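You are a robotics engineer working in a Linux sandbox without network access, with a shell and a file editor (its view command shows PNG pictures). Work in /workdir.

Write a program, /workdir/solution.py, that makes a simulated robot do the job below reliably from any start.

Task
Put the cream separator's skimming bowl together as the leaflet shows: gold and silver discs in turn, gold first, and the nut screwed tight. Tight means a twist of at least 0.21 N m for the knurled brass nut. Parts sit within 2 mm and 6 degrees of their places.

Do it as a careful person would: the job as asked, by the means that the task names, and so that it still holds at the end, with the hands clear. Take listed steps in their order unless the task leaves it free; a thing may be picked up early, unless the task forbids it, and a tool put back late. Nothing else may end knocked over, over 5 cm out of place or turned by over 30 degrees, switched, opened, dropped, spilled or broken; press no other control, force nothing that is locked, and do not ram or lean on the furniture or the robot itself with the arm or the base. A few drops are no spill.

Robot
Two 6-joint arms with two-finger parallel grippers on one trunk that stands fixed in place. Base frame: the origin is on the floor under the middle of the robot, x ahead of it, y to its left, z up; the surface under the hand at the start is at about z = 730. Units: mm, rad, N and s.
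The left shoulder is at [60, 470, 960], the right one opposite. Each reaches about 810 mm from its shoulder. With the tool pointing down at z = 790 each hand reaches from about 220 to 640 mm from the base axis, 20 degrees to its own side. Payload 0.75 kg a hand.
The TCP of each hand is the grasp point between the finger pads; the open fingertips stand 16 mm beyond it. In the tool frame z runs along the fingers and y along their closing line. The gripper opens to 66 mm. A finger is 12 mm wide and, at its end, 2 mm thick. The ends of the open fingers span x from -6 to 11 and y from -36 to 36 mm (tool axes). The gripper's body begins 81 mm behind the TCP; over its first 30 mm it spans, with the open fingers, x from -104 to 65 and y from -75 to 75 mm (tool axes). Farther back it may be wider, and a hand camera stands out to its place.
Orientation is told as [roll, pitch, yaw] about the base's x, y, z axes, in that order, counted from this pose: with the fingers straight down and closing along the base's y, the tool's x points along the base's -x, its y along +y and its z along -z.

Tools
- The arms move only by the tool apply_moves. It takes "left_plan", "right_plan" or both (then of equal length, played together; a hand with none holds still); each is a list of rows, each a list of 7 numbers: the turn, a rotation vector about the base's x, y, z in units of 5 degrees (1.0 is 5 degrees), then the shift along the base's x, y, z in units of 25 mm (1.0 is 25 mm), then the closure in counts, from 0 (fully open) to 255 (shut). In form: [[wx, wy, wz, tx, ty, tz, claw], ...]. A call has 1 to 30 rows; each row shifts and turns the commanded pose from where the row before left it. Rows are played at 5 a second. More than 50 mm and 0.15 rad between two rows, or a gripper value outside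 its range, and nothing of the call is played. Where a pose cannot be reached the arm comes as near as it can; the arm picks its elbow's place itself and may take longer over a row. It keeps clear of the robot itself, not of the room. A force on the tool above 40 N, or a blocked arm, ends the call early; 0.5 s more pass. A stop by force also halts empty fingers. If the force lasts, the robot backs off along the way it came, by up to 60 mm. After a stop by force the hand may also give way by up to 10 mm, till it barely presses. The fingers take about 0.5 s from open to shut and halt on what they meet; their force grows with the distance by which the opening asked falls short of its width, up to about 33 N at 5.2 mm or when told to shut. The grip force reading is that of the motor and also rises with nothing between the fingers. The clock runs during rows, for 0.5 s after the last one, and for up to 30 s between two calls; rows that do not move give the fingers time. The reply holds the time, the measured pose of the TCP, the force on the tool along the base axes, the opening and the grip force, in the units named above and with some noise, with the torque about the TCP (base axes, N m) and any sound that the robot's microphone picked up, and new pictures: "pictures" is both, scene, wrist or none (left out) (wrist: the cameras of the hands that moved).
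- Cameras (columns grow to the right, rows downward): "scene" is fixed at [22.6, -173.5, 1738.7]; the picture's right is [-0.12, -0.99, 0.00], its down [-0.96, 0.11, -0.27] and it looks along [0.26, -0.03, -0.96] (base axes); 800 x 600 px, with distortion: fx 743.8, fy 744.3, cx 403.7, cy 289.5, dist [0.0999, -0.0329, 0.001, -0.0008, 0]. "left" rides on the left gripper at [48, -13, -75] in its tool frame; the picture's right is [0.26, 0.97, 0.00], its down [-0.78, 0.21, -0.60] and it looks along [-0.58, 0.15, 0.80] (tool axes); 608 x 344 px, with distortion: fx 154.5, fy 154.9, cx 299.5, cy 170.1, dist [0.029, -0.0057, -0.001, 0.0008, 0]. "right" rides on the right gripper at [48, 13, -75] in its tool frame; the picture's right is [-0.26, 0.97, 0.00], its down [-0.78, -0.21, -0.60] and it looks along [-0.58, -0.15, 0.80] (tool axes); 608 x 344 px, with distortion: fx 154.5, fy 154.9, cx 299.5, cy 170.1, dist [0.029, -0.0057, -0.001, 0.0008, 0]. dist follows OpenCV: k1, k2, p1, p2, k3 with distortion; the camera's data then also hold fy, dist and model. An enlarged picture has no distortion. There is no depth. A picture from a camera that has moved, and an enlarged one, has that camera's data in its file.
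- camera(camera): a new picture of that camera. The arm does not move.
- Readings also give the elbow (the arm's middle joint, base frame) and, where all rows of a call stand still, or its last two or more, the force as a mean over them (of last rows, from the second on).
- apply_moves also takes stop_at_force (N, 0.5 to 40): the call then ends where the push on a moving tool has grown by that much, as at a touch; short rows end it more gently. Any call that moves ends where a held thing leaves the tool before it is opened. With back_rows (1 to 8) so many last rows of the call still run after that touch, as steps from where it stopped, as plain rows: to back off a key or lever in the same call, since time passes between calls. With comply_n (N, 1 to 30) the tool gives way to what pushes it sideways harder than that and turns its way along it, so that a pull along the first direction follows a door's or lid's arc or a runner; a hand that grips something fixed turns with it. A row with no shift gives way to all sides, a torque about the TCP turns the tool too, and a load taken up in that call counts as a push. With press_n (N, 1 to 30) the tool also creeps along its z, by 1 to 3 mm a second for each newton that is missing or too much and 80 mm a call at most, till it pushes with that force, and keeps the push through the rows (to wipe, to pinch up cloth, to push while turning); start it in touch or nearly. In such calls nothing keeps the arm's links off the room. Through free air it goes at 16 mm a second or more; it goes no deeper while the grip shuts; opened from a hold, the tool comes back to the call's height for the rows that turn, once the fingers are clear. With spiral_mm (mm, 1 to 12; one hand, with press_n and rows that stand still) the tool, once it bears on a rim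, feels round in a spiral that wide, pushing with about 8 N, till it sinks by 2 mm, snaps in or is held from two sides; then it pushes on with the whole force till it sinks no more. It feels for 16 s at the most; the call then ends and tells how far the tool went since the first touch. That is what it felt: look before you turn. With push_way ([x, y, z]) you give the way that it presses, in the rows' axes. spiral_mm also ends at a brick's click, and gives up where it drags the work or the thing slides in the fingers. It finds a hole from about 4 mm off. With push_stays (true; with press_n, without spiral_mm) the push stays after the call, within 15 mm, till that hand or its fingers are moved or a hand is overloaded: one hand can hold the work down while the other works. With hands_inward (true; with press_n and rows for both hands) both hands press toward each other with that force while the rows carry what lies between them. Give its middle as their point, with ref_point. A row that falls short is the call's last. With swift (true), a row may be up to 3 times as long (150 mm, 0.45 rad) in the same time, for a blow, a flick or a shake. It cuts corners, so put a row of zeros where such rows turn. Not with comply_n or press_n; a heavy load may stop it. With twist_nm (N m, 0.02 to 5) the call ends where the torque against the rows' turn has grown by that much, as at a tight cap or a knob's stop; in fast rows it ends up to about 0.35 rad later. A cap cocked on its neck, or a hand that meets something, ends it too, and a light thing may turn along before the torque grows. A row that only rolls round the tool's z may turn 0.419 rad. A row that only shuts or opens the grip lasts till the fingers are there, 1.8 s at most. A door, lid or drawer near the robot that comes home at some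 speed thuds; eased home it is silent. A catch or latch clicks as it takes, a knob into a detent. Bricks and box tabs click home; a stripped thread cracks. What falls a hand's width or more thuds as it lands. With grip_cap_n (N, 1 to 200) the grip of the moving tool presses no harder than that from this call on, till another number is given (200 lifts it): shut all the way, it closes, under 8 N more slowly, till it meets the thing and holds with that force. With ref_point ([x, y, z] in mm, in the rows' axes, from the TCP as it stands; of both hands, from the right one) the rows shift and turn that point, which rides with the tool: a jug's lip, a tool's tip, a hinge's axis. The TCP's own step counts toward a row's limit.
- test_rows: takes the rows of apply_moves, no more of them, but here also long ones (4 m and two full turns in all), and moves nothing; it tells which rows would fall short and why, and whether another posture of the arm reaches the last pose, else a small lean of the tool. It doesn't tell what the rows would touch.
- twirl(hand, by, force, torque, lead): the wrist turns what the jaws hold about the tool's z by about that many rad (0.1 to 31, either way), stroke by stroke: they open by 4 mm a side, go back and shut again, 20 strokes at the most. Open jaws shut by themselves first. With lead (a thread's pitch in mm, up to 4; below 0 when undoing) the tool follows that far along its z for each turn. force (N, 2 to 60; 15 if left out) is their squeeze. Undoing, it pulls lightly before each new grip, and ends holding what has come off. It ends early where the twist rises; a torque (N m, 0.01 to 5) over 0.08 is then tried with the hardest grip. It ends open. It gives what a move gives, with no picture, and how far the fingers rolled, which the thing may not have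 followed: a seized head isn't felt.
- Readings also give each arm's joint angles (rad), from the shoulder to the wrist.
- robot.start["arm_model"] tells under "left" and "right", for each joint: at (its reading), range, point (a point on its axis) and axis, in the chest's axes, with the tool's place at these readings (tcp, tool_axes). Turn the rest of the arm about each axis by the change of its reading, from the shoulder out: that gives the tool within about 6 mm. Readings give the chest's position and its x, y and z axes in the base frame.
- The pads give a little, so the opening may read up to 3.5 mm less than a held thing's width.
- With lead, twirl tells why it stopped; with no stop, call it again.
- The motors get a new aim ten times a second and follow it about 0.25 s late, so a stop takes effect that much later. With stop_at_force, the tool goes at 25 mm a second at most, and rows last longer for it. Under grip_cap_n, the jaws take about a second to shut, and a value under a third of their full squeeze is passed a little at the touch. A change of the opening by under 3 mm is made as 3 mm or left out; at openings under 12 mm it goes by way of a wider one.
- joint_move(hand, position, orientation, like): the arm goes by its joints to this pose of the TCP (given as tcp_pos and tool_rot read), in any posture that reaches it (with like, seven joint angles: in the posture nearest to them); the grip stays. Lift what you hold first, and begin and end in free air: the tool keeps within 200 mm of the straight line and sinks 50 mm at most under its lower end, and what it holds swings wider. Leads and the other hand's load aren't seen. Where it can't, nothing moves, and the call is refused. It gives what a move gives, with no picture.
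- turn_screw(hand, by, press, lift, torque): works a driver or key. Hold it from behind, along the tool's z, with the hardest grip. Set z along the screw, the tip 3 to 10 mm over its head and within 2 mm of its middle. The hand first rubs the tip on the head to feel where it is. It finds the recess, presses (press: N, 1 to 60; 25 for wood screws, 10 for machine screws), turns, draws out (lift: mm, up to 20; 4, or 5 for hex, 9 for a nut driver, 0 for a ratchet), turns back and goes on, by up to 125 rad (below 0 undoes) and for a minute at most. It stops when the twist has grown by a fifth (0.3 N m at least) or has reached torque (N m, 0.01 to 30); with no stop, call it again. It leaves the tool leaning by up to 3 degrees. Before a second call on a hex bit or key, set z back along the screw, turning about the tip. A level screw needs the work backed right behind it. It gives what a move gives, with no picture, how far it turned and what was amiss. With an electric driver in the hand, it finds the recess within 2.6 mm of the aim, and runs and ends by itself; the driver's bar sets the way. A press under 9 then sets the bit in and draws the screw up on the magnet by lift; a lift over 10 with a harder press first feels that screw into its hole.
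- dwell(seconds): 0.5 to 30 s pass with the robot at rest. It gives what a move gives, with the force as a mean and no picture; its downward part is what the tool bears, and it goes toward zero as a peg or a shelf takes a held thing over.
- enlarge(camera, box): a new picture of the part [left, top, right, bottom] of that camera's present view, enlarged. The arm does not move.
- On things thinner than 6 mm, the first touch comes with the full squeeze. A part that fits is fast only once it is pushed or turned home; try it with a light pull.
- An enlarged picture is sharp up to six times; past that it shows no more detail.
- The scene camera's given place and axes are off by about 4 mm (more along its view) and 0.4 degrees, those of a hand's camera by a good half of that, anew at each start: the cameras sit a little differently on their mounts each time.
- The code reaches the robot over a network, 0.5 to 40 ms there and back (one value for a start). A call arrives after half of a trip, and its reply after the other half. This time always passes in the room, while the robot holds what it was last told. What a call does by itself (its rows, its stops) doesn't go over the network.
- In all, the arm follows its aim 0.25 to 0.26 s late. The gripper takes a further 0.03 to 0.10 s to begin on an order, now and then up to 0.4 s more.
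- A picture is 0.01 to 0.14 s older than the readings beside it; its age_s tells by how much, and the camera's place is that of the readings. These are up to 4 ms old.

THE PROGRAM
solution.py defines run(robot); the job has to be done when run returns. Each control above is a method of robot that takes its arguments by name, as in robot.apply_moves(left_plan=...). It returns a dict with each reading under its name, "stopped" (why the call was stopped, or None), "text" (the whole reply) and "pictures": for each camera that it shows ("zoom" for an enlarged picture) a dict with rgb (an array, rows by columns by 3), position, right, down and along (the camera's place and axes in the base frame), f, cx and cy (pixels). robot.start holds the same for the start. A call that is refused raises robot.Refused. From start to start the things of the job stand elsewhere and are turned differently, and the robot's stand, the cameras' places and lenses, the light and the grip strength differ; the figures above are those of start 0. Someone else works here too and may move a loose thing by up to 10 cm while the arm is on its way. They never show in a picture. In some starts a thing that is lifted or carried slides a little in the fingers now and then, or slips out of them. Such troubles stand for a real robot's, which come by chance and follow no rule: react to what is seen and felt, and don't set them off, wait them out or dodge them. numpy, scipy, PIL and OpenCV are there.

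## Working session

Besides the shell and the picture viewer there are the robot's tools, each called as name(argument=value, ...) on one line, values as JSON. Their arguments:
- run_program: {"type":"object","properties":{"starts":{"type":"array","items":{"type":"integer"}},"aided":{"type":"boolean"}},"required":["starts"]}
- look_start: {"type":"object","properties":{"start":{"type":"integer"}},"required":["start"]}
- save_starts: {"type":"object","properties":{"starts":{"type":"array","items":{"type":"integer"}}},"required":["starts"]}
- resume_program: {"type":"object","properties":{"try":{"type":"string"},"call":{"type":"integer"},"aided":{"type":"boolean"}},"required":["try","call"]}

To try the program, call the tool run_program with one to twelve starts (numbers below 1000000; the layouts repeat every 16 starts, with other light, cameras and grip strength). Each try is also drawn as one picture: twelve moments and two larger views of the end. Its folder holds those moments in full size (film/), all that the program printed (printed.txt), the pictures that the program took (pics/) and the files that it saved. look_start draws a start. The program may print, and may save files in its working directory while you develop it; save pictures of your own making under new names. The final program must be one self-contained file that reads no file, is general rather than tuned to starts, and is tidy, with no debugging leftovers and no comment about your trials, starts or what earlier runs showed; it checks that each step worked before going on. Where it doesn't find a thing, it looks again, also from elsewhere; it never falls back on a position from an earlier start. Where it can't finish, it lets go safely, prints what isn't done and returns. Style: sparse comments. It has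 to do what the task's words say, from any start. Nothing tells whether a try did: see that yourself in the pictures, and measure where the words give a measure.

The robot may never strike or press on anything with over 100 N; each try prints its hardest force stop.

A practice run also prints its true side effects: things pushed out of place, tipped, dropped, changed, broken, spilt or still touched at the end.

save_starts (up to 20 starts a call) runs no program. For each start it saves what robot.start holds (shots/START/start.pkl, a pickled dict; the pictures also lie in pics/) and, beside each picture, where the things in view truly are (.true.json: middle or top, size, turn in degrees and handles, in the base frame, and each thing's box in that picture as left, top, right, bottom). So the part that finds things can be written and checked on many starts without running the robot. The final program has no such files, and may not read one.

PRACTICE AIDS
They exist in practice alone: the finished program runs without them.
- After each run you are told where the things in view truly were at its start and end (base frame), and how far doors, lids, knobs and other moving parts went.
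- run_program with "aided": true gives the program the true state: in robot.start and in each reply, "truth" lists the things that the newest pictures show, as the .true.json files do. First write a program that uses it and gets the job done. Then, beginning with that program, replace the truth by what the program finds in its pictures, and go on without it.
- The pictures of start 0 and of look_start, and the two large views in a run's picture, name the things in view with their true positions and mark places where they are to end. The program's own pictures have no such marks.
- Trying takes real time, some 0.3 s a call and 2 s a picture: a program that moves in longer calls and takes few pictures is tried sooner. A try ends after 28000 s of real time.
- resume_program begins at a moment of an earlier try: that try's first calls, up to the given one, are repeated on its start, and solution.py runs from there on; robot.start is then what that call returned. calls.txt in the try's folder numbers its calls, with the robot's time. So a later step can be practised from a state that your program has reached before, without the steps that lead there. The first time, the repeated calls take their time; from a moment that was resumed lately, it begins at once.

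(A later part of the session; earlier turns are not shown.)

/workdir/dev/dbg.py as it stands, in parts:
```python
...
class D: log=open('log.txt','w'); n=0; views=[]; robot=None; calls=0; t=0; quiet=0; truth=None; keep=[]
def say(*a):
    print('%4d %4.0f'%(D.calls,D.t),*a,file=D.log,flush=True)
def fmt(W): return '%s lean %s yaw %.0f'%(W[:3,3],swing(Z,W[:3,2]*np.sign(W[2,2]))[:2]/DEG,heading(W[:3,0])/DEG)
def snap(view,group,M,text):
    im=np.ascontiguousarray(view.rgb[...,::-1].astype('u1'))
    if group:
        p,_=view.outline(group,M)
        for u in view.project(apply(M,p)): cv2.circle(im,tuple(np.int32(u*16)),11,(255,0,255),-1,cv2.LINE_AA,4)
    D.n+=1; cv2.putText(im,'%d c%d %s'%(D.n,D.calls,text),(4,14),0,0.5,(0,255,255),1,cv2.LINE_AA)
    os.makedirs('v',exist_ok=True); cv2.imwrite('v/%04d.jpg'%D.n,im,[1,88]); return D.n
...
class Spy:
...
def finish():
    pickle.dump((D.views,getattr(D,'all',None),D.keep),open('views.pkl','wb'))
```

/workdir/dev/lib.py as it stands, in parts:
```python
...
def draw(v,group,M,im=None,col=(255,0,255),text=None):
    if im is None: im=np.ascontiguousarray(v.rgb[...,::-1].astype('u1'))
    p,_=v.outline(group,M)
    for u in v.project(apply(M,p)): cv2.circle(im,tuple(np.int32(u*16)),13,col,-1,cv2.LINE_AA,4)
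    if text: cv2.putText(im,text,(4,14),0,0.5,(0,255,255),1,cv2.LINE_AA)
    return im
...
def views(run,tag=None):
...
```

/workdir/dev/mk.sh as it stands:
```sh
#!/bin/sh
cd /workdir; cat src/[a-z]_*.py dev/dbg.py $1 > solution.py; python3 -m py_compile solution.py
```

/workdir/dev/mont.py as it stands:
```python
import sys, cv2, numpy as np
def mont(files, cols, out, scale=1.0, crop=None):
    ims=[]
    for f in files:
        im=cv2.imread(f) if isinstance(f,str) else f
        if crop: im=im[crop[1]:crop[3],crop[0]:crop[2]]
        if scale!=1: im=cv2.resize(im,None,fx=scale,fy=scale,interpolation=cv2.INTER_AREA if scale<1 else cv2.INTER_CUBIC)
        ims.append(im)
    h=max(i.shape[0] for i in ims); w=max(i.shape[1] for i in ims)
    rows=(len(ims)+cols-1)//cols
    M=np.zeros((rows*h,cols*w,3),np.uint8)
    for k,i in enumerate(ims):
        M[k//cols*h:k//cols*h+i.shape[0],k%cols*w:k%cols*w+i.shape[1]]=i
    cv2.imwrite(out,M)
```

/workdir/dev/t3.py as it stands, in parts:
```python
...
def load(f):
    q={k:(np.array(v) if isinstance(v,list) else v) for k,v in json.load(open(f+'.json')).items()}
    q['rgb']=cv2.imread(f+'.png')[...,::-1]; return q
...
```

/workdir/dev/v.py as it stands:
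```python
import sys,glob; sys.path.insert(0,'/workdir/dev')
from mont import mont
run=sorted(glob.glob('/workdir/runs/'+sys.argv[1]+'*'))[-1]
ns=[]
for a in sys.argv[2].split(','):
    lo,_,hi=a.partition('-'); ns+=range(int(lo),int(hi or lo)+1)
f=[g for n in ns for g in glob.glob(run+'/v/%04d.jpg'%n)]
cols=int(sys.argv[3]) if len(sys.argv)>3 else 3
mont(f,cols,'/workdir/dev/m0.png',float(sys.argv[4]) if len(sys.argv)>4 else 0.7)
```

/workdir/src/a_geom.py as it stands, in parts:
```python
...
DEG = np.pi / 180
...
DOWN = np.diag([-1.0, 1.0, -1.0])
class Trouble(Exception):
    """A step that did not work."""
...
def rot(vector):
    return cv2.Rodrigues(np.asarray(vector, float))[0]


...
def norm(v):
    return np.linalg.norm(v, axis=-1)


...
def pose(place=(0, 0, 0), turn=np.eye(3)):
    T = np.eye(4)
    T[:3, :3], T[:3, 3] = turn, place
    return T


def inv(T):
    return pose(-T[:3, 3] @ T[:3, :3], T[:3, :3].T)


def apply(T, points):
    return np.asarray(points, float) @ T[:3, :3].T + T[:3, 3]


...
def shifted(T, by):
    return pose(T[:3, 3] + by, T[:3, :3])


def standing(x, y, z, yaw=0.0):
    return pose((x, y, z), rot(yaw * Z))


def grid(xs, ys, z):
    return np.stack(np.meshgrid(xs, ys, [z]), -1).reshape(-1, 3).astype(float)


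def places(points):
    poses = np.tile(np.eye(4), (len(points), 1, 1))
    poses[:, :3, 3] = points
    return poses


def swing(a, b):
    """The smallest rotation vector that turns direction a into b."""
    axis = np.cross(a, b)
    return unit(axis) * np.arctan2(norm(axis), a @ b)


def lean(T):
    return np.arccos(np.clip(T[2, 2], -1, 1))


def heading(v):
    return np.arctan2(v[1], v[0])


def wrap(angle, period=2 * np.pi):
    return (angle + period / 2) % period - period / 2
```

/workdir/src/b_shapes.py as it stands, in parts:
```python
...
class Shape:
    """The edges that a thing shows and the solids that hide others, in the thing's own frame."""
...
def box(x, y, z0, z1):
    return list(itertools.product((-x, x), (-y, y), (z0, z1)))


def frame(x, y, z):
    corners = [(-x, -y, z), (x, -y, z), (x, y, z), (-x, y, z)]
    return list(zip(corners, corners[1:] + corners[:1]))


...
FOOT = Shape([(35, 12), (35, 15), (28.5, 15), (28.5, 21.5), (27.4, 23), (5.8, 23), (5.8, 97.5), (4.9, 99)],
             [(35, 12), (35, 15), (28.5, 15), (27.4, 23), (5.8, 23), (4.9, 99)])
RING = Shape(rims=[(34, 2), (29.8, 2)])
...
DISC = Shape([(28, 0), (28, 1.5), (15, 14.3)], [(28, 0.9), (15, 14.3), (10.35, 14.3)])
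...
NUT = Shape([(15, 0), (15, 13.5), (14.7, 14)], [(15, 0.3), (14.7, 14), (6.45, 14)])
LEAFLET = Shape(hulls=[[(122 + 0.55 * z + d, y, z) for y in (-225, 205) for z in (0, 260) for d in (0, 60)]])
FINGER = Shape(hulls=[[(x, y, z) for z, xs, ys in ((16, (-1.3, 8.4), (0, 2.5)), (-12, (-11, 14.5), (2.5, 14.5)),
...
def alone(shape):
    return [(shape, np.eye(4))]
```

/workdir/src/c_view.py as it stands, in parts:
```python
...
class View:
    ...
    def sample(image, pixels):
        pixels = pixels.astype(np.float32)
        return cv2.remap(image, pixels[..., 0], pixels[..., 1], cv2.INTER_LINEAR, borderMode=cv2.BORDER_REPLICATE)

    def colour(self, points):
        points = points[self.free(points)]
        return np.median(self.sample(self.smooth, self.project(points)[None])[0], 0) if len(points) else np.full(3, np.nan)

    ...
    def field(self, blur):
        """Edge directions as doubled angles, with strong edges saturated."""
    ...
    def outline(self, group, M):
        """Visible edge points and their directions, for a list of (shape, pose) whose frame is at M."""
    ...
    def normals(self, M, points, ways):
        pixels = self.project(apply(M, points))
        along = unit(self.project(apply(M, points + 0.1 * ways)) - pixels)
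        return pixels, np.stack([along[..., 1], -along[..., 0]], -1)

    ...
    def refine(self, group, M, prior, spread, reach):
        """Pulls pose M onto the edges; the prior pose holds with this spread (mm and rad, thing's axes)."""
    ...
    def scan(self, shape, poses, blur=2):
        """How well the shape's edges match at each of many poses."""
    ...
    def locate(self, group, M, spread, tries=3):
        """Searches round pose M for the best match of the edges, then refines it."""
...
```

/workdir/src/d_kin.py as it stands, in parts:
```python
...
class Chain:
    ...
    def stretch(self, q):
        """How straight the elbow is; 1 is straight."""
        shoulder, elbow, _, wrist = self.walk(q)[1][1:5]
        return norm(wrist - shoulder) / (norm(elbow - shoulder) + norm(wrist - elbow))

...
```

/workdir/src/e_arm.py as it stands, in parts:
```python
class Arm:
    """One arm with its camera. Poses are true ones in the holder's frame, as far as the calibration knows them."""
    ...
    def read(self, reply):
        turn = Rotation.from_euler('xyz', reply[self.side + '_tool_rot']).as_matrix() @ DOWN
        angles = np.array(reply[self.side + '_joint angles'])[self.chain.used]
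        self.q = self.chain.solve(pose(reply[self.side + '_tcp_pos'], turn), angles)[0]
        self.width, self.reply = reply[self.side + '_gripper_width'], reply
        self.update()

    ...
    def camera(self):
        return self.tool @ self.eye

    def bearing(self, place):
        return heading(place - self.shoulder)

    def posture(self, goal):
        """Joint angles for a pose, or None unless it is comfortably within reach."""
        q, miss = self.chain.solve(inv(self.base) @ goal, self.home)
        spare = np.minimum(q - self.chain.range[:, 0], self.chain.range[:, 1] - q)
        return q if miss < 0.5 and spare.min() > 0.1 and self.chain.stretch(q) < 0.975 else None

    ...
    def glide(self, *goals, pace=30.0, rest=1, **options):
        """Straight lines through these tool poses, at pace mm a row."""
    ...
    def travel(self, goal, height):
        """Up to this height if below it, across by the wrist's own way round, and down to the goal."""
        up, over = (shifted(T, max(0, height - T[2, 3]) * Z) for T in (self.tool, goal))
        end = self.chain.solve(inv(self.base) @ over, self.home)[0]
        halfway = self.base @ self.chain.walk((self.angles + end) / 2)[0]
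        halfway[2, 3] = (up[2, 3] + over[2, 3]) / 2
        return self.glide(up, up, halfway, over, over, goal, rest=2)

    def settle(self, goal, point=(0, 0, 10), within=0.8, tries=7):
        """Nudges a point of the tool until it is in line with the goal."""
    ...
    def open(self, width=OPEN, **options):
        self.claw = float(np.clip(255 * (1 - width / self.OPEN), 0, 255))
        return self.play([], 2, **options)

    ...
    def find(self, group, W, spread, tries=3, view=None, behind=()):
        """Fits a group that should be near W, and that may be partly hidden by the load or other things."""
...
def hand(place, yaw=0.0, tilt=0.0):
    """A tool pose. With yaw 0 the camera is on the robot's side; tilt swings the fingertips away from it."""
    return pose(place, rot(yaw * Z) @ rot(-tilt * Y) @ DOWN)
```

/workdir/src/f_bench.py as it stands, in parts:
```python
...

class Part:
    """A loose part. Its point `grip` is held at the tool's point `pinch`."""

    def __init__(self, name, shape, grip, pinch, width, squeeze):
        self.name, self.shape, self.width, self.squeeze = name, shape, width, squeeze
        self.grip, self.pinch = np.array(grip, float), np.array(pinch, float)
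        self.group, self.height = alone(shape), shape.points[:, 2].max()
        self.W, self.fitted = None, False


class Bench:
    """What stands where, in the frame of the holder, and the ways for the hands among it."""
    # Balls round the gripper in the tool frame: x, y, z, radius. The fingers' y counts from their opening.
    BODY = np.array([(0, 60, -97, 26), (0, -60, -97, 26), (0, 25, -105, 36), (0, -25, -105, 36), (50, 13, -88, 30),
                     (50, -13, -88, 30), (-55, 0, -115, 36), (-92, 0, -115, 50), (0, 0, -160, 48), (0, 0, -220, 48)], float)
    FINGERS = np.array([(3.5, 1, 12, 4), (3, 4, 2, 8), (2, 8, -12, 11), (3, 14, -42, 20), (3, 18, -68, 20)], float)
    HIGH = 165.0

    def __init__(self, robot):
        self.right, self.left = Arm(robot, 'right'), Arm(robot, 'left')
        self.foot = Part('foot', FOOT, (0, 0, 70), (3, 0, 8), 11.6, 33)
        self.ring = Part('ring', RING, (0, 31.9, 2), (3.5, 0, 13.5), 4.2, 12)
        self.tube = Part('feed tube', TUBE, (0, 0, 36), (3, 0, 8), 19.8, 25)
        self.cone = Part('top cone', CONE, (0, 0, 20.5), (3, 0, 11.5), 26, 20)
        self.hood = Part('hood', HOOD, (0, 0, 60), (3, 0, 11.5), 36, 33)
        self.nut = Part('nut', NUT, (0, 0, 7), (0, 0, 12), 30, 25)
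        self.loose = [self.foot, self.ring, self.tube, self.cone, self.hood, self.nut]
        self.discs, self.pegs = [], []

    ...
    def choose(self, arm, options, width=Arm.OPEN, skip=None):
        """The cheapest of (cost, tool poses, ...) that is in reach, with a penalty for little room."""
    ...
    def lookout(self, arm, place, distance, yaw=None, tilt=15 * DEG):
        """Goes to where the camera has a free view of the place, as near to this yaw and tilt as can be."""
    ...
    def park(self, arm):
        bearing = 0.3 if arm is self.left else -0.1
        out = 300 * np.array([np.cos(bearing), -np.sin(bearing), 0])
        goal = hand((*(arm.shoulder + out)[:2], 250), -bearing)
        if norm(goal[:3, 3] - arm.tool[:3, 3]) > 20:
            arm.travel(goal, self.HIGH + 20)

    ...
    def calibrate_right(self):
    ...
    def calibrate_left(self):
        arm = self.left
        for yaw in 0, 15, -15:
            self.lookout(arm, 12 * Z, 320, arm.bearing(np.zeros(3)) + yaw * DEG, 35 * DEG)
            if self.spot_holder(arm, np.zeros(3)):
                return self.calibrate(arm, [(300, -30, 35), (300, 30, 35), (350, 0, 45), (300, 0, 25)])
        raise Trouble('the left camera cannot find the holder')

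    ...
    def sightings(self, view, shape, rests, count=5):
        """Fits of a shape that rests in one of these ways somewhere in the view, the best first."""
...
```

```bash
cd /workdir; python3 - <<'E'
s=open('src/f_bench.py').read()
a=s.index('class Part:'); b=s.index('class Bench:')
s=s[:a]+'''class Part:
    """A loose part. Its point `grip` is held at the tool's point `pinch`; `rests` are the ways it may lie."""

    def __init__(self, name, shape, grip, pinch, width, squeeze, rests=([np.eye(4)],)):
        self.name, self.shape, self.width, self.squeeze, self.rests = name, shape, width, squeeze, rests
        self.grip, self.pinch = np.array(grip, float), np.array(pinch, float)
        self.group, self.height = alone(shape), shape.points[:, 2].max()
        self.W = None

    def holds(self):
        """(cost, tool pose in the part's frame) for each way to hold it."""
        if self.shape is RING:
            return [(0, pose(self.grip * [1, side, 1], rot(-side * 15 * DEG * X) @ DOWN) @ pose(-self.pinch)) for side in (1, -1)]
        tilts = np.array([0, 10, 18, 25, 32, -10] if self.shape is DISC else [0, 10, -10, 20, -20, 28, -28]) * DEG
        return [(abs(tilt) * (2 if self.shape is DISC else 8), hand(self.grip, 0, tilt) @ pose(-self.pinch)) for tilt in tilts]


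def new_disc(name):
    return Part(name, DISC, (0, 0, 0.8), (3.5, 0, 12.5), 56, 15, ([pose(PEG_SEAT * Z)], [np.eye(4)]))


'''+s[b:]
a=s.index("        self.foot = Part"); b=s.index("        self.tube = Part")
s=s[:a]+'''        leaning = [pose(15 * Z, rot(turn)) @ pose((7 * norm(turn) - 15) * Z)
                   for turn in grid(*[np.arange(-10, 11) * 0.052] * 2, 0) if norm(turn) < 0.53]
        self.foot = Part('foot', FOOT, (0, 0, 70), (3, 0, 8), 11.6, 33, ([np.eye(4)], [pose(8 * Z)], leaning))
        self.ring = Part('ring', RING, (0, 31.9, 2), (3.5, 0, 13.5), 4.2, 12, ([pose(12 * Z)], [np.eye(4)]))
'''+s[b:]
s+='''    def scout(self, arm, spots, wanted, disc_count=0):
        """Looks at these places in turn until the wanted parts, and so many discs, are found."""
        seen, disc, found = [], new_disc('disc'), []
        for spot in spots:
            spot = np.array([*spot[:2], 15.0])
            self.lookout(arm, spot, 330, 0.0 if arm is self.right else None, 20 * DEG)
            view = arm.view(spot + grid([-110, 110], [-140, 140], 0), 0)
            for part in wanted + [disc]:
                for rests in part.rests:
                    if part is disc or all(fit.match < 0.7 for other, fit in found if other is part):
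                        fits = self.sightings(view, part.shape, rests, 11 if part is disc else 5)
                        seen += [(part, fit) for fit in fits if fit.match > 0.42 and (part is not self.ring or is_red(fit))]
            taken, found = [np.zeros(2)] + [p.W[:2, 3] for p in self.loose if p.W is not None and p not in wanted], []
            for part, fit in sorted(seen, key=lambda item: -item[1].match):
                fresh = fit.match > 0.55 if part is disc else all(other is not part for other, _ in found)
                if fresh and norm(taken - fit.W[:2, 3]).min() > 36:
                    taken.append(fit.W[:2, 3])
                    found.append((part, fit))
            sure = [part for part, fit in found if fit.match > 0.7]
            if all(part in sure for part in wanted) and sure.count(disc) >= disc_count:
                break
        for part in wanted:
            part.W = next((fit.W for other, fit in found if other is part), None)
        return [fit for part, fit in found if part is disc]


def circle(radius, z):
    a = np.linspace(0, 2 * np.pi, 48, endpoint=False)
    return np.c_[radius * np.cos(a), radius * np.sin(a), 0 * a + z]


def is_red(fit):
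    red, green, _ = fit.view.colour(apply(fit.M, circle(31.9, 2)))
    return red > 1.5 * green


def disc_name(fit):
    red, _, blue = fit.view.colour(apply(fit.M, circle(21, 8))) + 10
    return 'gold disc' if red > 1.7 * blue else 'silver disc'


'''
open('src/f_bench.py','w').write(s)
s=open('src/b_shapes.py').read()
s=s.replace('''LEAFLET = ''','''RING_REST = Shape(bars=frame(44, 16, 0), hulls=[box(44, 16, -12, 0)])
PEG_SEAT = 22.5
LEAFLET = ''')
open('src/b_shapes.py','w').write(s)
E
cat > src/g_job.py <<'E'
# ---------------------------------------------------------------- the job

class Job(Bench):
    TILES = [(100, -70), (-70, -70), (-70, -310), (100, -310), (20, -190), (20, -420), (200, -330), (-130, -190), (-60, 60)]

    def upright(self, part, fit):
        """The part's pose after a fit, with its old heading, and level unless it clearly leans."""
        axis = fit.W[:3, 2] if lean(fit.W) > 4 * DEG else Z
        turn = rot(swing(part.W[:3, 2], axis)) @ part.W[:3, :3]
        point = part.grip * Z
        return pose(apply(fit.W, point) - turn @ point, turn)

    def sight(self, arm, part, spread):
        """Looks at a resting part from where the hand is."""
        tip = 0.03 if lean(part.W) > 4 * DEG else 0.015
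        fit = arm.find(part.group, part.W, [spread, spread, min(spread, 2.5), tip, tip, 0.01], 4)
        if fit.match < 0.5:
            return None
        part.W = self.upright(part, fit)
        return fit

    def plan_grasp(self, arm, part, yaws):
        """Chooses how to take the part; turns its frame to suit and gives the tool's pose in it."""
        options, back = [], pose((0, 0, part.grip[2] - part.height - 25))
        for yaw, (cost, G) in itertools.product(yaws, part.holds()):
            W = part.W @ standing(0, 0, 0, yaw)
            T = W @ G
            cost += 0.6 * abs(wrap(heading(-T[:3, 0]) - arm.bearing(T[:3, 3]))) ** 2
            options.append((cost, [T, T @ back, shifted(T, 70 * Z)], W, G))
        _, _, part.W, G = self.choose(arm, options, 16 if part is self.ring else arm.OPEN, part)
        return G, back

    def overhangs(self, view):
        """The ring's turns at which it is free of its rest where the fingers take it."""
        W, yaws = self.ring.W, np.arange(0, np.pi, 3 * DEG)
        if W[2, 3] < 6:
            return np.arange(0, 2 * np.pi, 15 * DEG)
        near = np.arange(-3, 3.1, 1.5)
        poses = places(grid(near, near, 0))[:, None] @ np.array([standing(0, 0, 0, yaw) for yaw in yaws])
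        scores = view.scan(RING_REST, inv(view.camera) @ W @ poses.reshape(-1, 4, 4))
        return yaws[np.argmax(scores) % len(yaws)] + np.array([0, -12, 12, 180, 168, 192]) * DEG

    def reach_for(self, arm, part):
        """Brings the open fingers round the part, looking on the way. False if it is not where it was."""
        arm.open(arm.OPEN) if arm.claw else None
        yaws = np.arange(0, 2 * np.pi, 15 * DEG)
        G, back = self.plan_grasp(arm, part, yaws)
        T = part.W @ G
        high = T @ pose((0, 0, -max(0, self.HIGH - 25 - T[2, 3]) / -T[2, 2]))
        high = high if arm.posture(high) is not None else shifted(T @ back, (self.HIGH - 25 - (T @ back)[2, 3]) * Z)
        arm.travel(high, self.HIGH - 15)
        fit = self.sight(arm, part, 6)
        if not fit:
            return False
        G, back = self.plan_grasp(arm, part, self.overhangs(fit.view) if part is self.ring else yaws)
        if part is self.ring:
            arm.claw = 255 * (1 - 16 / arm.OPEN)
        arm.travel(part.W @ G @ back, 0)
        if not self.sight(arm, part, 2.5):
            return False
        arm.glide(part.W @ G @ back @ pose(8 * Z), part.W @ G @ pose(-3 * Z), pace=12, rest=2)
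        if not self.sight(arm, part, 1.2):
            return False
        arm.settle(part.W @ G, part.pinch, 1.0)
        return True

    def feel_load(self, arm, loose=1.0):
        """Measures how the load sits in the fingers. False if it is gone."""
        part, arm.load = arm.load, None
        middle = pose(part.grip * Z)
        fit = arm.find([(part.shape, inv(middle))], arm.tool @ arm.held @ middle,
                       np.array([1.5, 1.0, 1.5, 0.02, 0.05, 0.01]) * loose, 4)
        arm.load = part
        if fit.match > 0.45:
            arm.held = arm.eye @ fit.M @ inv(middle)
        return fit.match > 0.45

    def pick(self, arm, part):
        for _ in range(4):
            if part.W is None or not self.reach_for(arm, part):
                self.rise(arm)
                self.seek(arm, part)
                continue
            arm.open(0, grip_cap_n=part.squeeze)
            say('GRIP', part.name, arm.width, arm.reply[arm.side + '_gripper_force'])
            if part.width - 4.5 < arm.width < part.width + 2.5:
                arm.load, arm.held = part, inv(arm.tool) @ part.W
                arm.glide(shifted(arm.tool, 30 * Z), pace=8, rest=2)
                if self.feel_load(arm):
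                    say('HELD', fmt(arm.held))
                    part.W = None
                    return
            arm.load = None
            arm.open()
        raise Trouble('the %s could not be picked up' % part.name)

    def rise(self, arm):
        arm.glide(shifted(arm.tool, max(0, self.HIGH - 15 - arm.tool[2, 3]) * Z))

    def seek(self, arm, part):
        spots = ([] if part.W is None else [part.W[:3, 3]]) + self.TILES
        self.scout(arm, spots, [part])
        if part.W is None:
            raise Trouble('the %s was not found' % part.name)


E
cat > dev/x1.py <<'E'
def run(robot):
    robot=Spy(robot); b=Job(robot); a=b.right; l=b.left
    try:
        b.park(l); b.calibrate_right()
        say('state',a.state[:8]/DEG,a.state[8:11],a.state[11]/DEG)
        D.tag='survey'; D.quiet=1
        b.scout(a,b.TILES[:4],b.loose)
        D.tag=''; D.quiet=0
        for p in b.loose: say(p.name,p.W is not None and fmt(p.W))
        b.park(a); b.calibrate_left()
        D.tag='board'; D.quiet=1
        for f in b.scout(l,[(-40,200),(-40,110),(-40,290)],[],9): say(disc_name(f),f.match,fmt(f.W))
        D.tag=''; D.quiet=0
        b.park(l)
        b.pick(a,b.foot)
        D.tag='under'
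        show=np.array([-50,40,230.])
        yaw=a.bearing(show)
        a.travel(standing(*show,yaw)@inv(a.held),230)
        for dist,drop,tilt in ((200,70,50),(190,100,55)):
            bear=l.bearing(show); T=hand((0,0,0),bear,tilt*DEG)
            T[:3,3]=show-dist*np.array([np.cos(bear),np.sin(bear),0])-drop*Z-T[:3,:3]@l.eye[:3,3]
            l.travel(T,150); say(fmt(l.tool),l.posture(T))
            for k in (0,1,2):
                a.glide(standing(*show,yaw+k*25*DEG)@inv(a.held),rest=2)
                W=a.tool@a.held
                l.find(b.foot.group,W,[4,4,4,.03,.03,.01],4)
                v=l.view(apply(W,circle(30,8)),4); snap(v,None,None,'spigot')
    except Trouble as e: say('TROUBLE',e); print(e)
    except Exception: traceback.print_exc()
    finish()
E
sh dev/mk.sh dev/x1.py
```

```text
(no output)
```

run_program(starts=[0], aided=true)

```text
start 0: the program ran to its end; ended at 131 s after 65 calls; force stops 0; side effects: sb foot is still touched; picture: runs/014_start0/film.png
truly, at the start (base frame, mm): bowl foot with spindle middle [239.0, -201.0, 779.0], turned -111.0 degrees; red sealing ring middle [358.0, -277.0, 744.0], turned -52.0 degrees; feed tube middle [569.0, -455.0, 757.0], turned -35.0 degrees; gold cone disc middle [363.0, 22.0, 760.0], turned -95.0 degrees; silver cone disc middle [269.0, -57.0, 760.0], turned -95.0 degrees; gold cone disc middle [283.0, 116.0, 760.0], turned -95.0 degrees; silver cone disc middle [449.0, 15.0, 760.0], turned -95.0 degrees; gold cone disc middle [356.0, -64.0, 760.0], turned -95.0 degrees; silver cone disc middle [370.0, 109.0, 760.0], turned -95.0 degrees; gold cone disc middle [442.0, -71.0, 760.0], turned -95.0 degrees; silver cone disc middle [276.0, 29.0, 760.0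], turned -95.0 degrees; gold cone disc middle [456.0, 102.0, 760.0], turned -95.0 degrees; white top cone middle [275.0, -384.0, 743.0], turned -110.0 degrees; bowl hood middle [410.0, -541.0, 763.0], turned -90.0 degrees; knurled brass nut middle [337.0, -497.0, 737.0], turned 161.0 degrees; square socket rest middle [455.0, -295.0, 740.0], turned -90.0 degrees
truly, at the end (base frame, mm): bowl foot with spindle middle [356.0, -119.0, 1005.0], turned -70.0 degrees; red sealing ring middle [358.0, -277.0, 744.0], turned -52.0 degrees; feed tube middle [569.0, -455.0, 757.0], turned -35.0 degrees; gold cone disc middle [363.0, 22.0, 760.0], turned -95.0 degrees; silver cone disc middle [269.0, -57.0, 760.0], turned -95.0 degrees; gold cone disc middle [283.0, 116.0, 760.0], turned -95.0 degrees; silver cone disc middle [449.0, 15.0, 760.0], turned -95.0 degrees; gold cone disc middle [356.0, -64.0, 760.0], turned -95.0 degrees; silver cone disc middle [370.0, 109.0, 760.0], turned -95.0 degrees; gold cone disc middle [442.0, -71.0, 760.0], turned -95.0 degrees; silver cone disc middle [276.0, 29.0, 760.0], turned -95.0 degrees; gold cone disc middle [456.0, 102.0, 760.0], turned -95.0 degrees; white top cone middle [275.0, -384.0, 743.0], turned -110.0 degrees; bowl hood middle [410.0, -541.0, 763.0], turned -90.0 degrees; knurled brass nut middle [337.0, -497.0, 737.0], turned 161.0 degrees; pegged draining board middle [363.0, 22.0, 750.0], turned -95.0 degrees
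Traceback (most recent call last):
  File "solution.py", line 1038, in run
    l.travel(T,150); say(fmt(l.tool),l.posture(T))
    ~~~~~~~~^^^^^^^
  File "solution.py", line 532, in travel
    return self.glide(up, up, halfway, over, over, goal, rest=2)
           ~~~~~~~~~~^^^^^^^^^^^^^^^^^^^^^^^^^^^^^^^^^^^^^^^^^^^
  File "solution.py", line 524, in glide
    return self.play(aims, rest, **options)
           ~~~~~~~~~^^^^^^^^^^^^^^^^^^^^^^^
  File "solution.py", line 499, in play
    self.read(self.robot.apply_moves(**plan, **options))
              ~~~~~~~~~~~~~~~~~~~~~~^^^^^^^^^^^^^^^^^^^
  File "solution.py", line 1004, in f
    out=getattr(s.r,n)(**k)
Refused: row 4 steps farther than a row can; nothing moved
```

```bash
cd /workdir; grep -v HOLDER runs/014_start0/log.txt
```

```text
   3    8   v1 FINGERTIP m 0.90 n 132 [ 379.2 -181.1  244.1] lean [-0.5  0.1] yaw -180 d [-0.  -1.1 -2.8]
  15   28 state [-0.  -0.1 -0.4 -0.9 -0.1 -6.1  0.  -0. ] [ 409.7 -162.   731.1] -0.8818500401911442
  23   60 foot [-164.8  -40.9    1. ] lean [ 0.7 -0.5] yaw -0
  23   60 ring [ -45.1 -117.3   10.9] lean [0.1 0.6] yaw 0
  23   60 feed tube [ 167.6 -293.6    0.6] lean [0.3 0.1] yaw 0
  23   60 top cone [-128.5 -224.5   -1.1] lean [ 0.1 -0.3] yaw -0
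  23   60 hood [   8.8 -382.    -0.8] lean [ 0.2 -0.1] yaw -0
  23   60 nut [ -68.7 -334.7    0.4] lean [ 0.1 -0.1] yaw -0
  26   74   v8 FINGERTIP m 0.88 n 132 [-79.  115.9 212.8] lean [-28.7 -19.4] yaw 126 d [-3.8  5.   0.9]
  42   99 gold disc 0.8900624620666161 [-41.8 183.3  22.3] lean [-0.1 -0.1] yaw 0
  42   99 gold disc 0.8866998352292793 [-121.   277.5   21.9] lean [-0.  -0.2] yaw 0
  42   99 gold disc 0.861801334952936 [-48.9  96.   22.3] lean [-0.  -0.1] yaw 0
  42   99 silver disc 0.8502037137823938 [-34.6 270.8  23.4] lean [-0.2 -0.3] yaw 0
  42   99 silver disc 0.8334227081756803 [ 44.6 176.3  23.4] lean [-0.2 -0.2] yaw 0
  42   99 silver disc 0.8096193234445439 [-135.4  104.    23. ] lean [-0.2 -0.2] yaw 0
  42   99 silver disc 0.7943775300650686 [-128.1  191.    22.6] lean [-0.2 -0.3] yaw 0
  42   99 gold disc 0.7913311154850038 [ 52.1 263.1  23. ] lean [-0.2 -0.2] yaw 0
  42   99 gold disc 0.766856047986146 [37.9 89.1 22.4] lean [-0.1 -0.1] yaw 0
  45  107   v14 FOOT m 0.94 n 281 [-165.3  -43.     2.6] lean [ 0.6 -0.5] yaw 60 d [-0.5 -2.2  1.6]
  47  109   v15 FOOT m 0.94 n 281 [-165.2  -42.8    2.4] lean [ 0.6 -0.5] yaw 60 d [ 0.6  1.  -0.2]
  49  111   v16 FOOT m 0.84 n 277 [-165.2  -43.     2.1] lean [ 0.8 -0.7] yaw 60 d [ 0.6  0.6 -0.3]
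  51  114 GRIP foot 10.9 32.9
  53  115   v17 FOOT m 0.90 n 190 [-167.3  -45.3   99.3] lean [ 0.5 -1.2] yaw 60 d [-1.   0.3  0.6]
  53  115 HELD [ 1.6 -0.8 77.4] lean [ 0.7 -1.1] yaw -180
  55  126 [-99.5 159.9 137. ] lean [-42.6 -20.3] yaw 115 [ 1.1  0.4  1.9 -0.4 -0.1  0.4]
  57  127   v18 FOOT m 0.67 n 191 [-49.8  48.2 226.7] lean [-0.4  0.9] yaw 50 d [-0.7  5.2 -1.8]
  60  129   v20 FOOT m 0.62 n 191 [-50.4  46.2 225.1] lean [-0.4  1.2] yaw 75 d [-0.9  5.5 -1.8]
  63  131   v22 FOOT m 0.62 n 193 [-51.3  44.1 225.9] lean [-1.1  0.8] yaw 100 d [-0.7  5.4 -1.9]
```

```bash
cd /workdir; python3 dev/v.py 014 15-23 3 0.75
```

```text
(no output)
```

View /workdir/dev/m0.png

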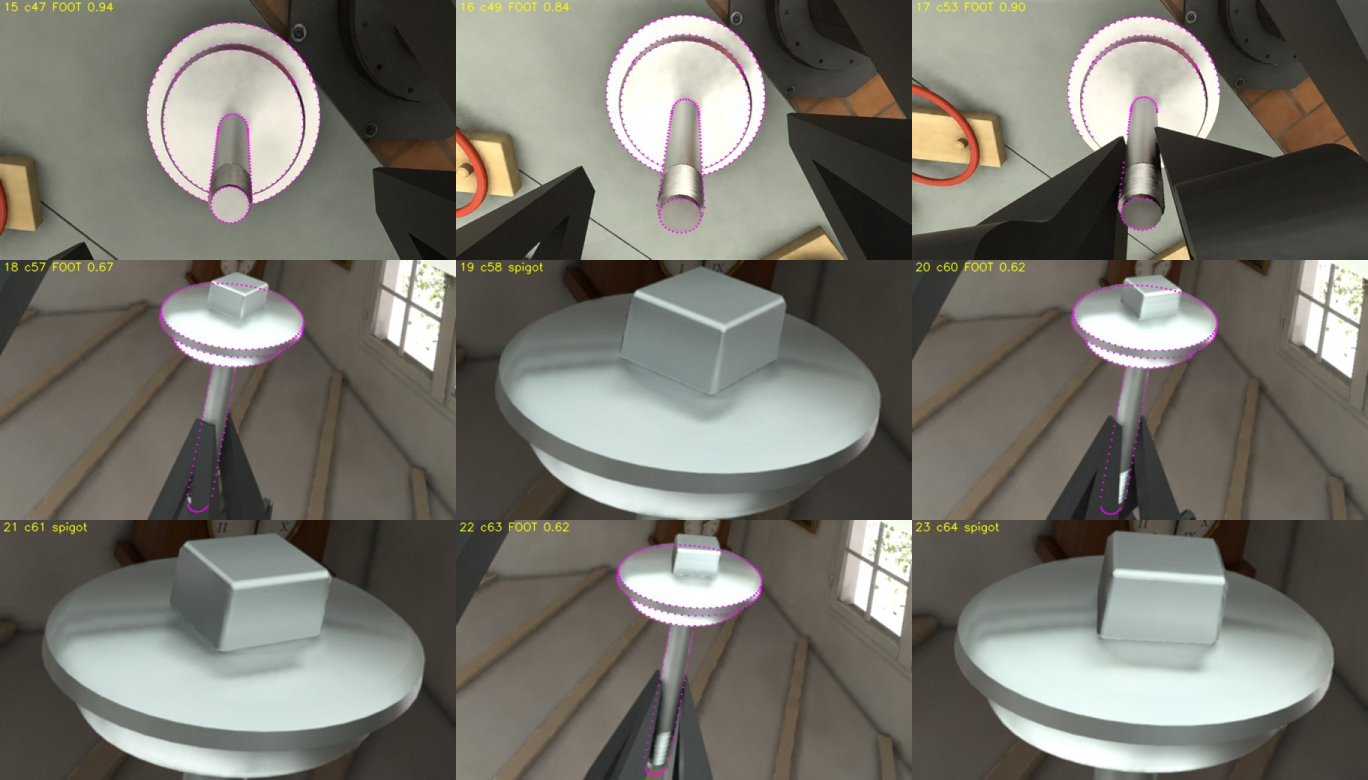

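```bash
cd /workdir; cat > dev/t14.py <<'E'
import sys; sys.path.insert(0,'dev')
from lib import *
np.set_printoptions(precision=1)
V,tr=views('014','under'); ims=[]
def spig(h,z0=0.3):
    c=[(-h,-h),(h,-h),(h,h),(-h,h)]
    return Shape(bars=frame(h-.3,h-.3,z0)+frame(h,h,12)+[((x*(1-.2/h),y*(1-.2/h),1),(x*(1-.2/h),y*(1-.2/h),12)) for x,y in c],hulls=[box(h,h,0,12)],pitch=1.0)
for v,p in zip(V[1::2],[(-49.8,48.2,226.7),(-50.4,46.2,225.1),(-51.3,44.1,225.9)]):
    M=inv(v.camera)@standing(*p)
    f=v.locate([(FOOT,np.eye(4)),(Shape(hulls=[box(12,12,0,12)]),np.eye(4))],M,[2,2,2,.02,.02,.001],6); M=f.M
    print('foot',f.match,(v.camera@M)[:3,3])
    best=None
    for h in np.arange(8.5,12.1,.5):
        S=spig(h); yaws=np.arange(0,90,1.)*DEG
        P=np.array([M@standing(0,0,0,y) for y in yaws]); s=v.scan(S,P,3); k=np.argmax(s)
        g=[(FOOT,np.eye(4)),(S,np.eye(4))]
        ff=v.refine(g,P[k],P[k],[1,1,1,.02,.02,.1],5)
        print(h,'%.0f %.2f %.2f'%(yaws[k]/DEG,s[k],ff.match),'%.1f'%(heading((v.camera@ff.M)[:3,0])/DEG),end=' | ')
        if best is None or ff.match>best[0]: best=ff.match,g,ff.M
    print(); ims.append(draw(v,best[1],best[2]))
mont(ims,3,'dev/m0.png',0.8)
E
python3 dev/t14.py
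```

```text
foot 0.8840390993553272 [-49.9  48.4 226.7]
8.5 53 0.27 0.65 53.5 | 9.0 58 0.27 0.66 58.4 | 9.5 55 0.29 0.67 55.7 | 10.0 61 0.27 0.67 60.1 | 10.5 61 0.41 0.71 60.8 | 11.0 57 0.36 0.67 58.0 | 11.5 63 0.25 0.65 62.0 | 12.0 63 0.27 0.67 62.5 | 
foot 0.8773474146103145 [-50.5  46.4 225.1]
8.5 0 0.25 0.66 0.3 | 9.0 0 0.22 0.65 -0.8 | 9.5 0 0.18 0.65 -1.8 | 10.0 84 0.24 0.65 84.7 | 10.5 83 0.37 0.70 84.0 | 11.0 87 0.29 0.65 85.8 | 11.5 70 0.22 0.65 71.2 | 12.0 70 0.21 0.64 69.8 | 
foot 0.8544654705188038 [-51.2  44.2 226. ]
8.5 65 0.25 0.66 66.1 | 9.0 2 0.26 0.64 0.1 | 9.5 23 0.37 0.67 23.3 | 10.0 21 0.35 0.62 22.6 | 10.5 19 0.45 0.69 20.0 | 11.0 20 0.33 0.65 18.7 | 11.5 36 0.16 0.62 37.2 | 12.0 31 0.25 0.67 29.5 | 
```

View /workdir/dev/m0.png

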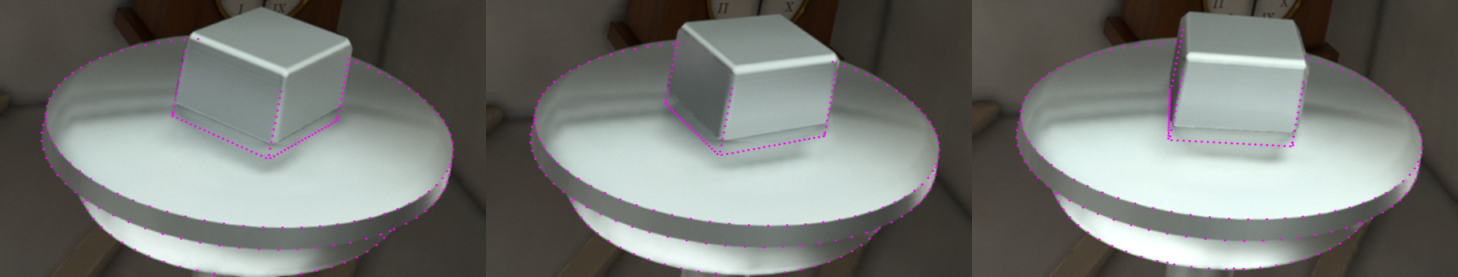

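```bash
cd /workdir; cat > dev/t14.py <<'E'
import sys; sys.path.insert(0,'dev')
from lib import *
np.set_printoptions(precision=1)
V,tr=views('014','under'); ims=[]
def spig(h,z0,z1):
    c=[(-h,-h),(h,-h),(h,h),(-h,h)]
    return Shape(bars=frame(h-.2,h-.2,z0)+frame(h,h,z1)+[((x*(1-.2/h),y*(1-.2/h),z0+1),(x*(1-.2/h),y*(1-.2/h),z1)) for x,y in c],hulls=[box(h-.2,h-.2,z0,z1+2)],pitch=1.0)
for v,p,y0 in zip(V[1::2],[(-49.8,48.2,226.7),(-50.4,46.2,225.1),(-51.3,44.1,225.9)],(60,85,20)):
    M=inv(v.camera)@standing(*p)
    f=v.locate([(FOOT,np.eye(4)),(Shape(hulls=[box(12,12,0,12)]),np.eye(4))],M,[2,2,2,.02,.02,.001],6); M=f.M
    R=[]
    for h in np.arange(10,11.6,.25):
      for z0 in np.arange(-2,2.1,.5):
       for z1 in np.arange(9,12.1,.5):
        S=spig(h,z0,z1); yaws=np.arange(y0-4,y0+4.1,1.)*DEG
        p_,w_=v.outline(alone(S),M@standing(0,0,0,y0*DEG)); best=0
        for y in yaws:
            px,n=v.normals(M@standing(0,0,0,y),p_,w_); J=v.sample(v.field(2),px[None])[0]
            sc=np.mean(J[:,0]*(n[:,0]**2-n[:,1]**2)+J[:,1]*2*n[:,0]*n[:,1]); R.append((sc,h,z0,z1,y/DEG))
    R.sort(reverse=True); print(np.round(R[:4],2).tolist())
    _,h,z0,z1,y=R[0]; ims.append(draw(v,[(FOOT,np.eye(4)),(spig(h,z0,z1),np.eye(4))],M@standing(0,0,0,y*DEG)))
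mont(ims,3,'dev/m0.png',1.4,(140,0,480,220))
E
python3 dev/t14.py
```

```text
[[0.72, 10.75, -1.5, 9.5, 61.0], [0.72, 10.75, -1.5, 9.5, 59.0], [0.72, 10.75, -1.5, 9.5, 60.0], [0.71, 10.75, -1.5, 10.0, 61.0]]
[[0.72, 10.75, -1.5, 9.5, 85.0], [0.71, 10.75, -1.5, 9.5, 84.0], [0.71, 10.25, -2.0, 10.0, 85.0], [0.71, 10.75, -1.5, 9.5, 86.0]]
[[0.75, 10.5, -2.0, 10.5, 20.0], [0.75, 10.25, -2.0, 10.5, 20.0], [0.74, 10.5, -2.0, 10.5, 21.0], [0.74, 10.5, -2.0, 10.5, 19.0]]
```

View /workdir/dev/m0.png

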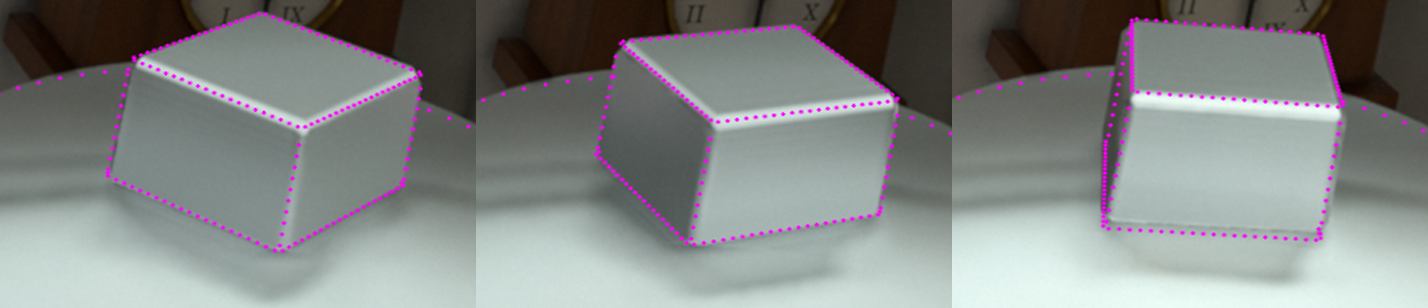

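```bash
cd /workdir; cat > dev/t15.py <<'E'
import sys; sys.path.insert(0,'dev')
from lib import *
np.set_printoptions(precision=1)
V,tr=views('014'); U=[v for v in V if v.d['tag']=='under']
ims=[]
def sc(v,M,r,z,blur=1):
    S=Shape(rims=[(r,z)]); p,w=v.outline([(S,np.eye(4))],M); px,n=v.normals(M,p,w); J=v.sample(v.field(blur),px[None])[0]
    return np.mean(J[:,0]*(n[:,0]**2-n[:,1]**2)+J[:,1]*2*n[:,0]*n[:,1])
for v,p in list(zip(U[0::2],[(-49.8,48.2,226.7),(-50.4,46.2,225.1),(-51.3,44.1,225.9)]))[2:]:
    f=v.locate(alone(FOOT),inv(v.camera)@standing(*p),[2,2,2,.02,.02,.001],6)
    im=draw(v,alone(FOOT),f.M); ims+= [cv2.resize(im[0:130,200:420],None,fx=3,fy=3),cv2.resize(im[216:346,170:390],None,fx=3,fy=3)]
R=[v for v in V if v.d['side']=='right'][-4:]
for v,p in zip(R[:3],[(-165.3,-43,2.6),(-165.2,-42.8,2.4),(-165.2,-43,2.1)]):
    f=v.locate(alone(FOOT),inv(v.camera)@standing(*p),[1,1,1,.02,.02,.001],3)
    print([(z,round(float(sc(v,f.M,4.9,z)),2)) for z in np.arange(96,102,1.)])
mont(ims,2,'dev/m0.png')
E
python3 dev/t15.py
```

```text
[(np.float64(96.0), 0.19), (np.float64(97.0), 0.54), (np.float64(98.0), 0.79), (np.float64(99.0), 0.95), (np.float64(100.0), 0.75), (np.float64(101.0), 0.37)]
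[(np.float64(96.0), 0.15), (np.float64(97.0), 0.49), (np.float64(98.0), 0.78), (np.float64(99.0), 0.96), (np.float64(100.0), 0.69), (np.float64(101.0), 0.3)]
[(np.float64(96.0), -0.15), (np.float64(97.0), 0.3), (np.float64(98.0), 0.22), (np.float64(99.0), 0.76), (np.float64(100.0), 0.14), (np.float64(101.0), 0.07)]
```

View /workdir/dev/m0.png

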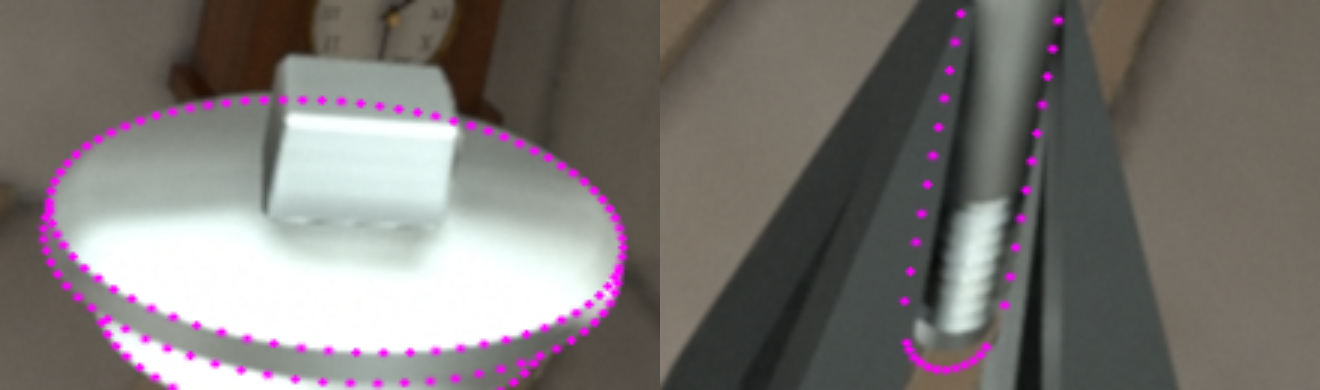

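```bash
cd /workdir; python3 - <<'E'
s=open('src/e_arm.py').read()
s=s.replace("return q if miss < 0.5 and spare.min() > 0.1 and self.chain.stretch(q) < 0.975 else None","return q if miss < 0.5 and spare.min() > 0.05 and q[4] > 0.2 and self.chain.stretch(q) < 0.985 else None")
open('src/e_arm.py','w').write(s)
E
python3 - <<'E'
import sys; sys.path.insert(0,'dev')
from lib import *
import json
np.set_printoptions(precision=0)
st=pickle.load(open('shots/4/start.pkl','rb'))
class R: start=st
a=Arm(R,'right')
for tilt in (0,10,18,25,32,38,44):
    ok=[r for r in range(500,800,3) if a.posture(hand((60+r*np.cos(.3),-470+r*np.sin(.3),23),.3,tilt*DEG)@pose((-3.5,0,-12.5))) is not None]
    print(tilt,ok[-1],end=' | ')
print()
for k in range(16):
    T={}
    for c in ('scene','left','right'):
        for t in json.load(open(f'shots/{k}/pics/000_{c}.true.json'))['things']: T[t['name']+str(t['centre'] if 'disc' in t['name'] else '')]=t
    D=[(int(norm(np.array(t['centre'][:2])-[60,-470])),int(norm(np.array(t['centre'][:2])-[60,470])),n[0]) for n,t in T.items() if 'disc' in n]
    print(k,' '.join('%s%d/%d'%(c,r,l) for r,l,c in sorted(D)))
E
```

```text
0 590 | 10 626 | 18 653 | 25 674 | 32 695 | 38 710 | 44 722 | 
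0 s462/566 g502/610 s543/491 g552/662 g577/540 s621/598 g626/418 s656/475 g695/540
1 s538/495 g570/546 g612/606 s622/424 g649/483 s687/550 g707/360 s731/428 g764/502
2 s501/530 g534/581 g578/638 s585/458 g613/515 s651/580 g669/392 s694/457 g729/529
3 s507/522 g553/559 s587/442 g607/607 g626/486 g667/366 s674/540 s703/417 g745/480
4 s463/575 g513/611 s540/495 g570/658 g583/537 g620/418 s635/589 s657/467 g704/526
5 s486/608 g538/655 s561/534 g598/709 g607/586 g639/464 s661/647 s680/524 g729/591
6 s510/510 g548/550 s591/431 g597/600 g625/478 s668/536 g674/357 s704/413 g743/478
7 s505/520 g551/556 s584/439 g606/602 g623/481 g665/361 s673/533 s700/411 g744/471
8 s522/511 g560/558 s604/437 g606/614 g636/491 s678/553 g687/369 s716/430 g753/500
9 s488/549 g529/593 s568/473 g580/646 g604/524 s650/582 g651/401 s682/459 g723/525
10 s572/551 g613/613 s651/490 g664/679 g688/557 g732/437 s734/630 s766/511 g806/590
11 s517/521 g562/561 s596/442 g617/610 g635/488 g675/367 s685/544 s711/421 g755/485
12 s506/515 g547/554 s587/436 g598/604 g623/482 s668/538 g669/361 s701/415 g741/479
13 s466/558 g500/605 g546/660 s549/484 g579/537 s619/599 g634/415 s659/476 g694/544
14 s487/613 g551/647 s552/532 g609/569 g621/689 g623/452 s674/496 s674/617 g733/550
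15 s443/645 g498/688 s516/568 g561/740 g564/617 g593/495 s620/674 s636/550 g686/614
```

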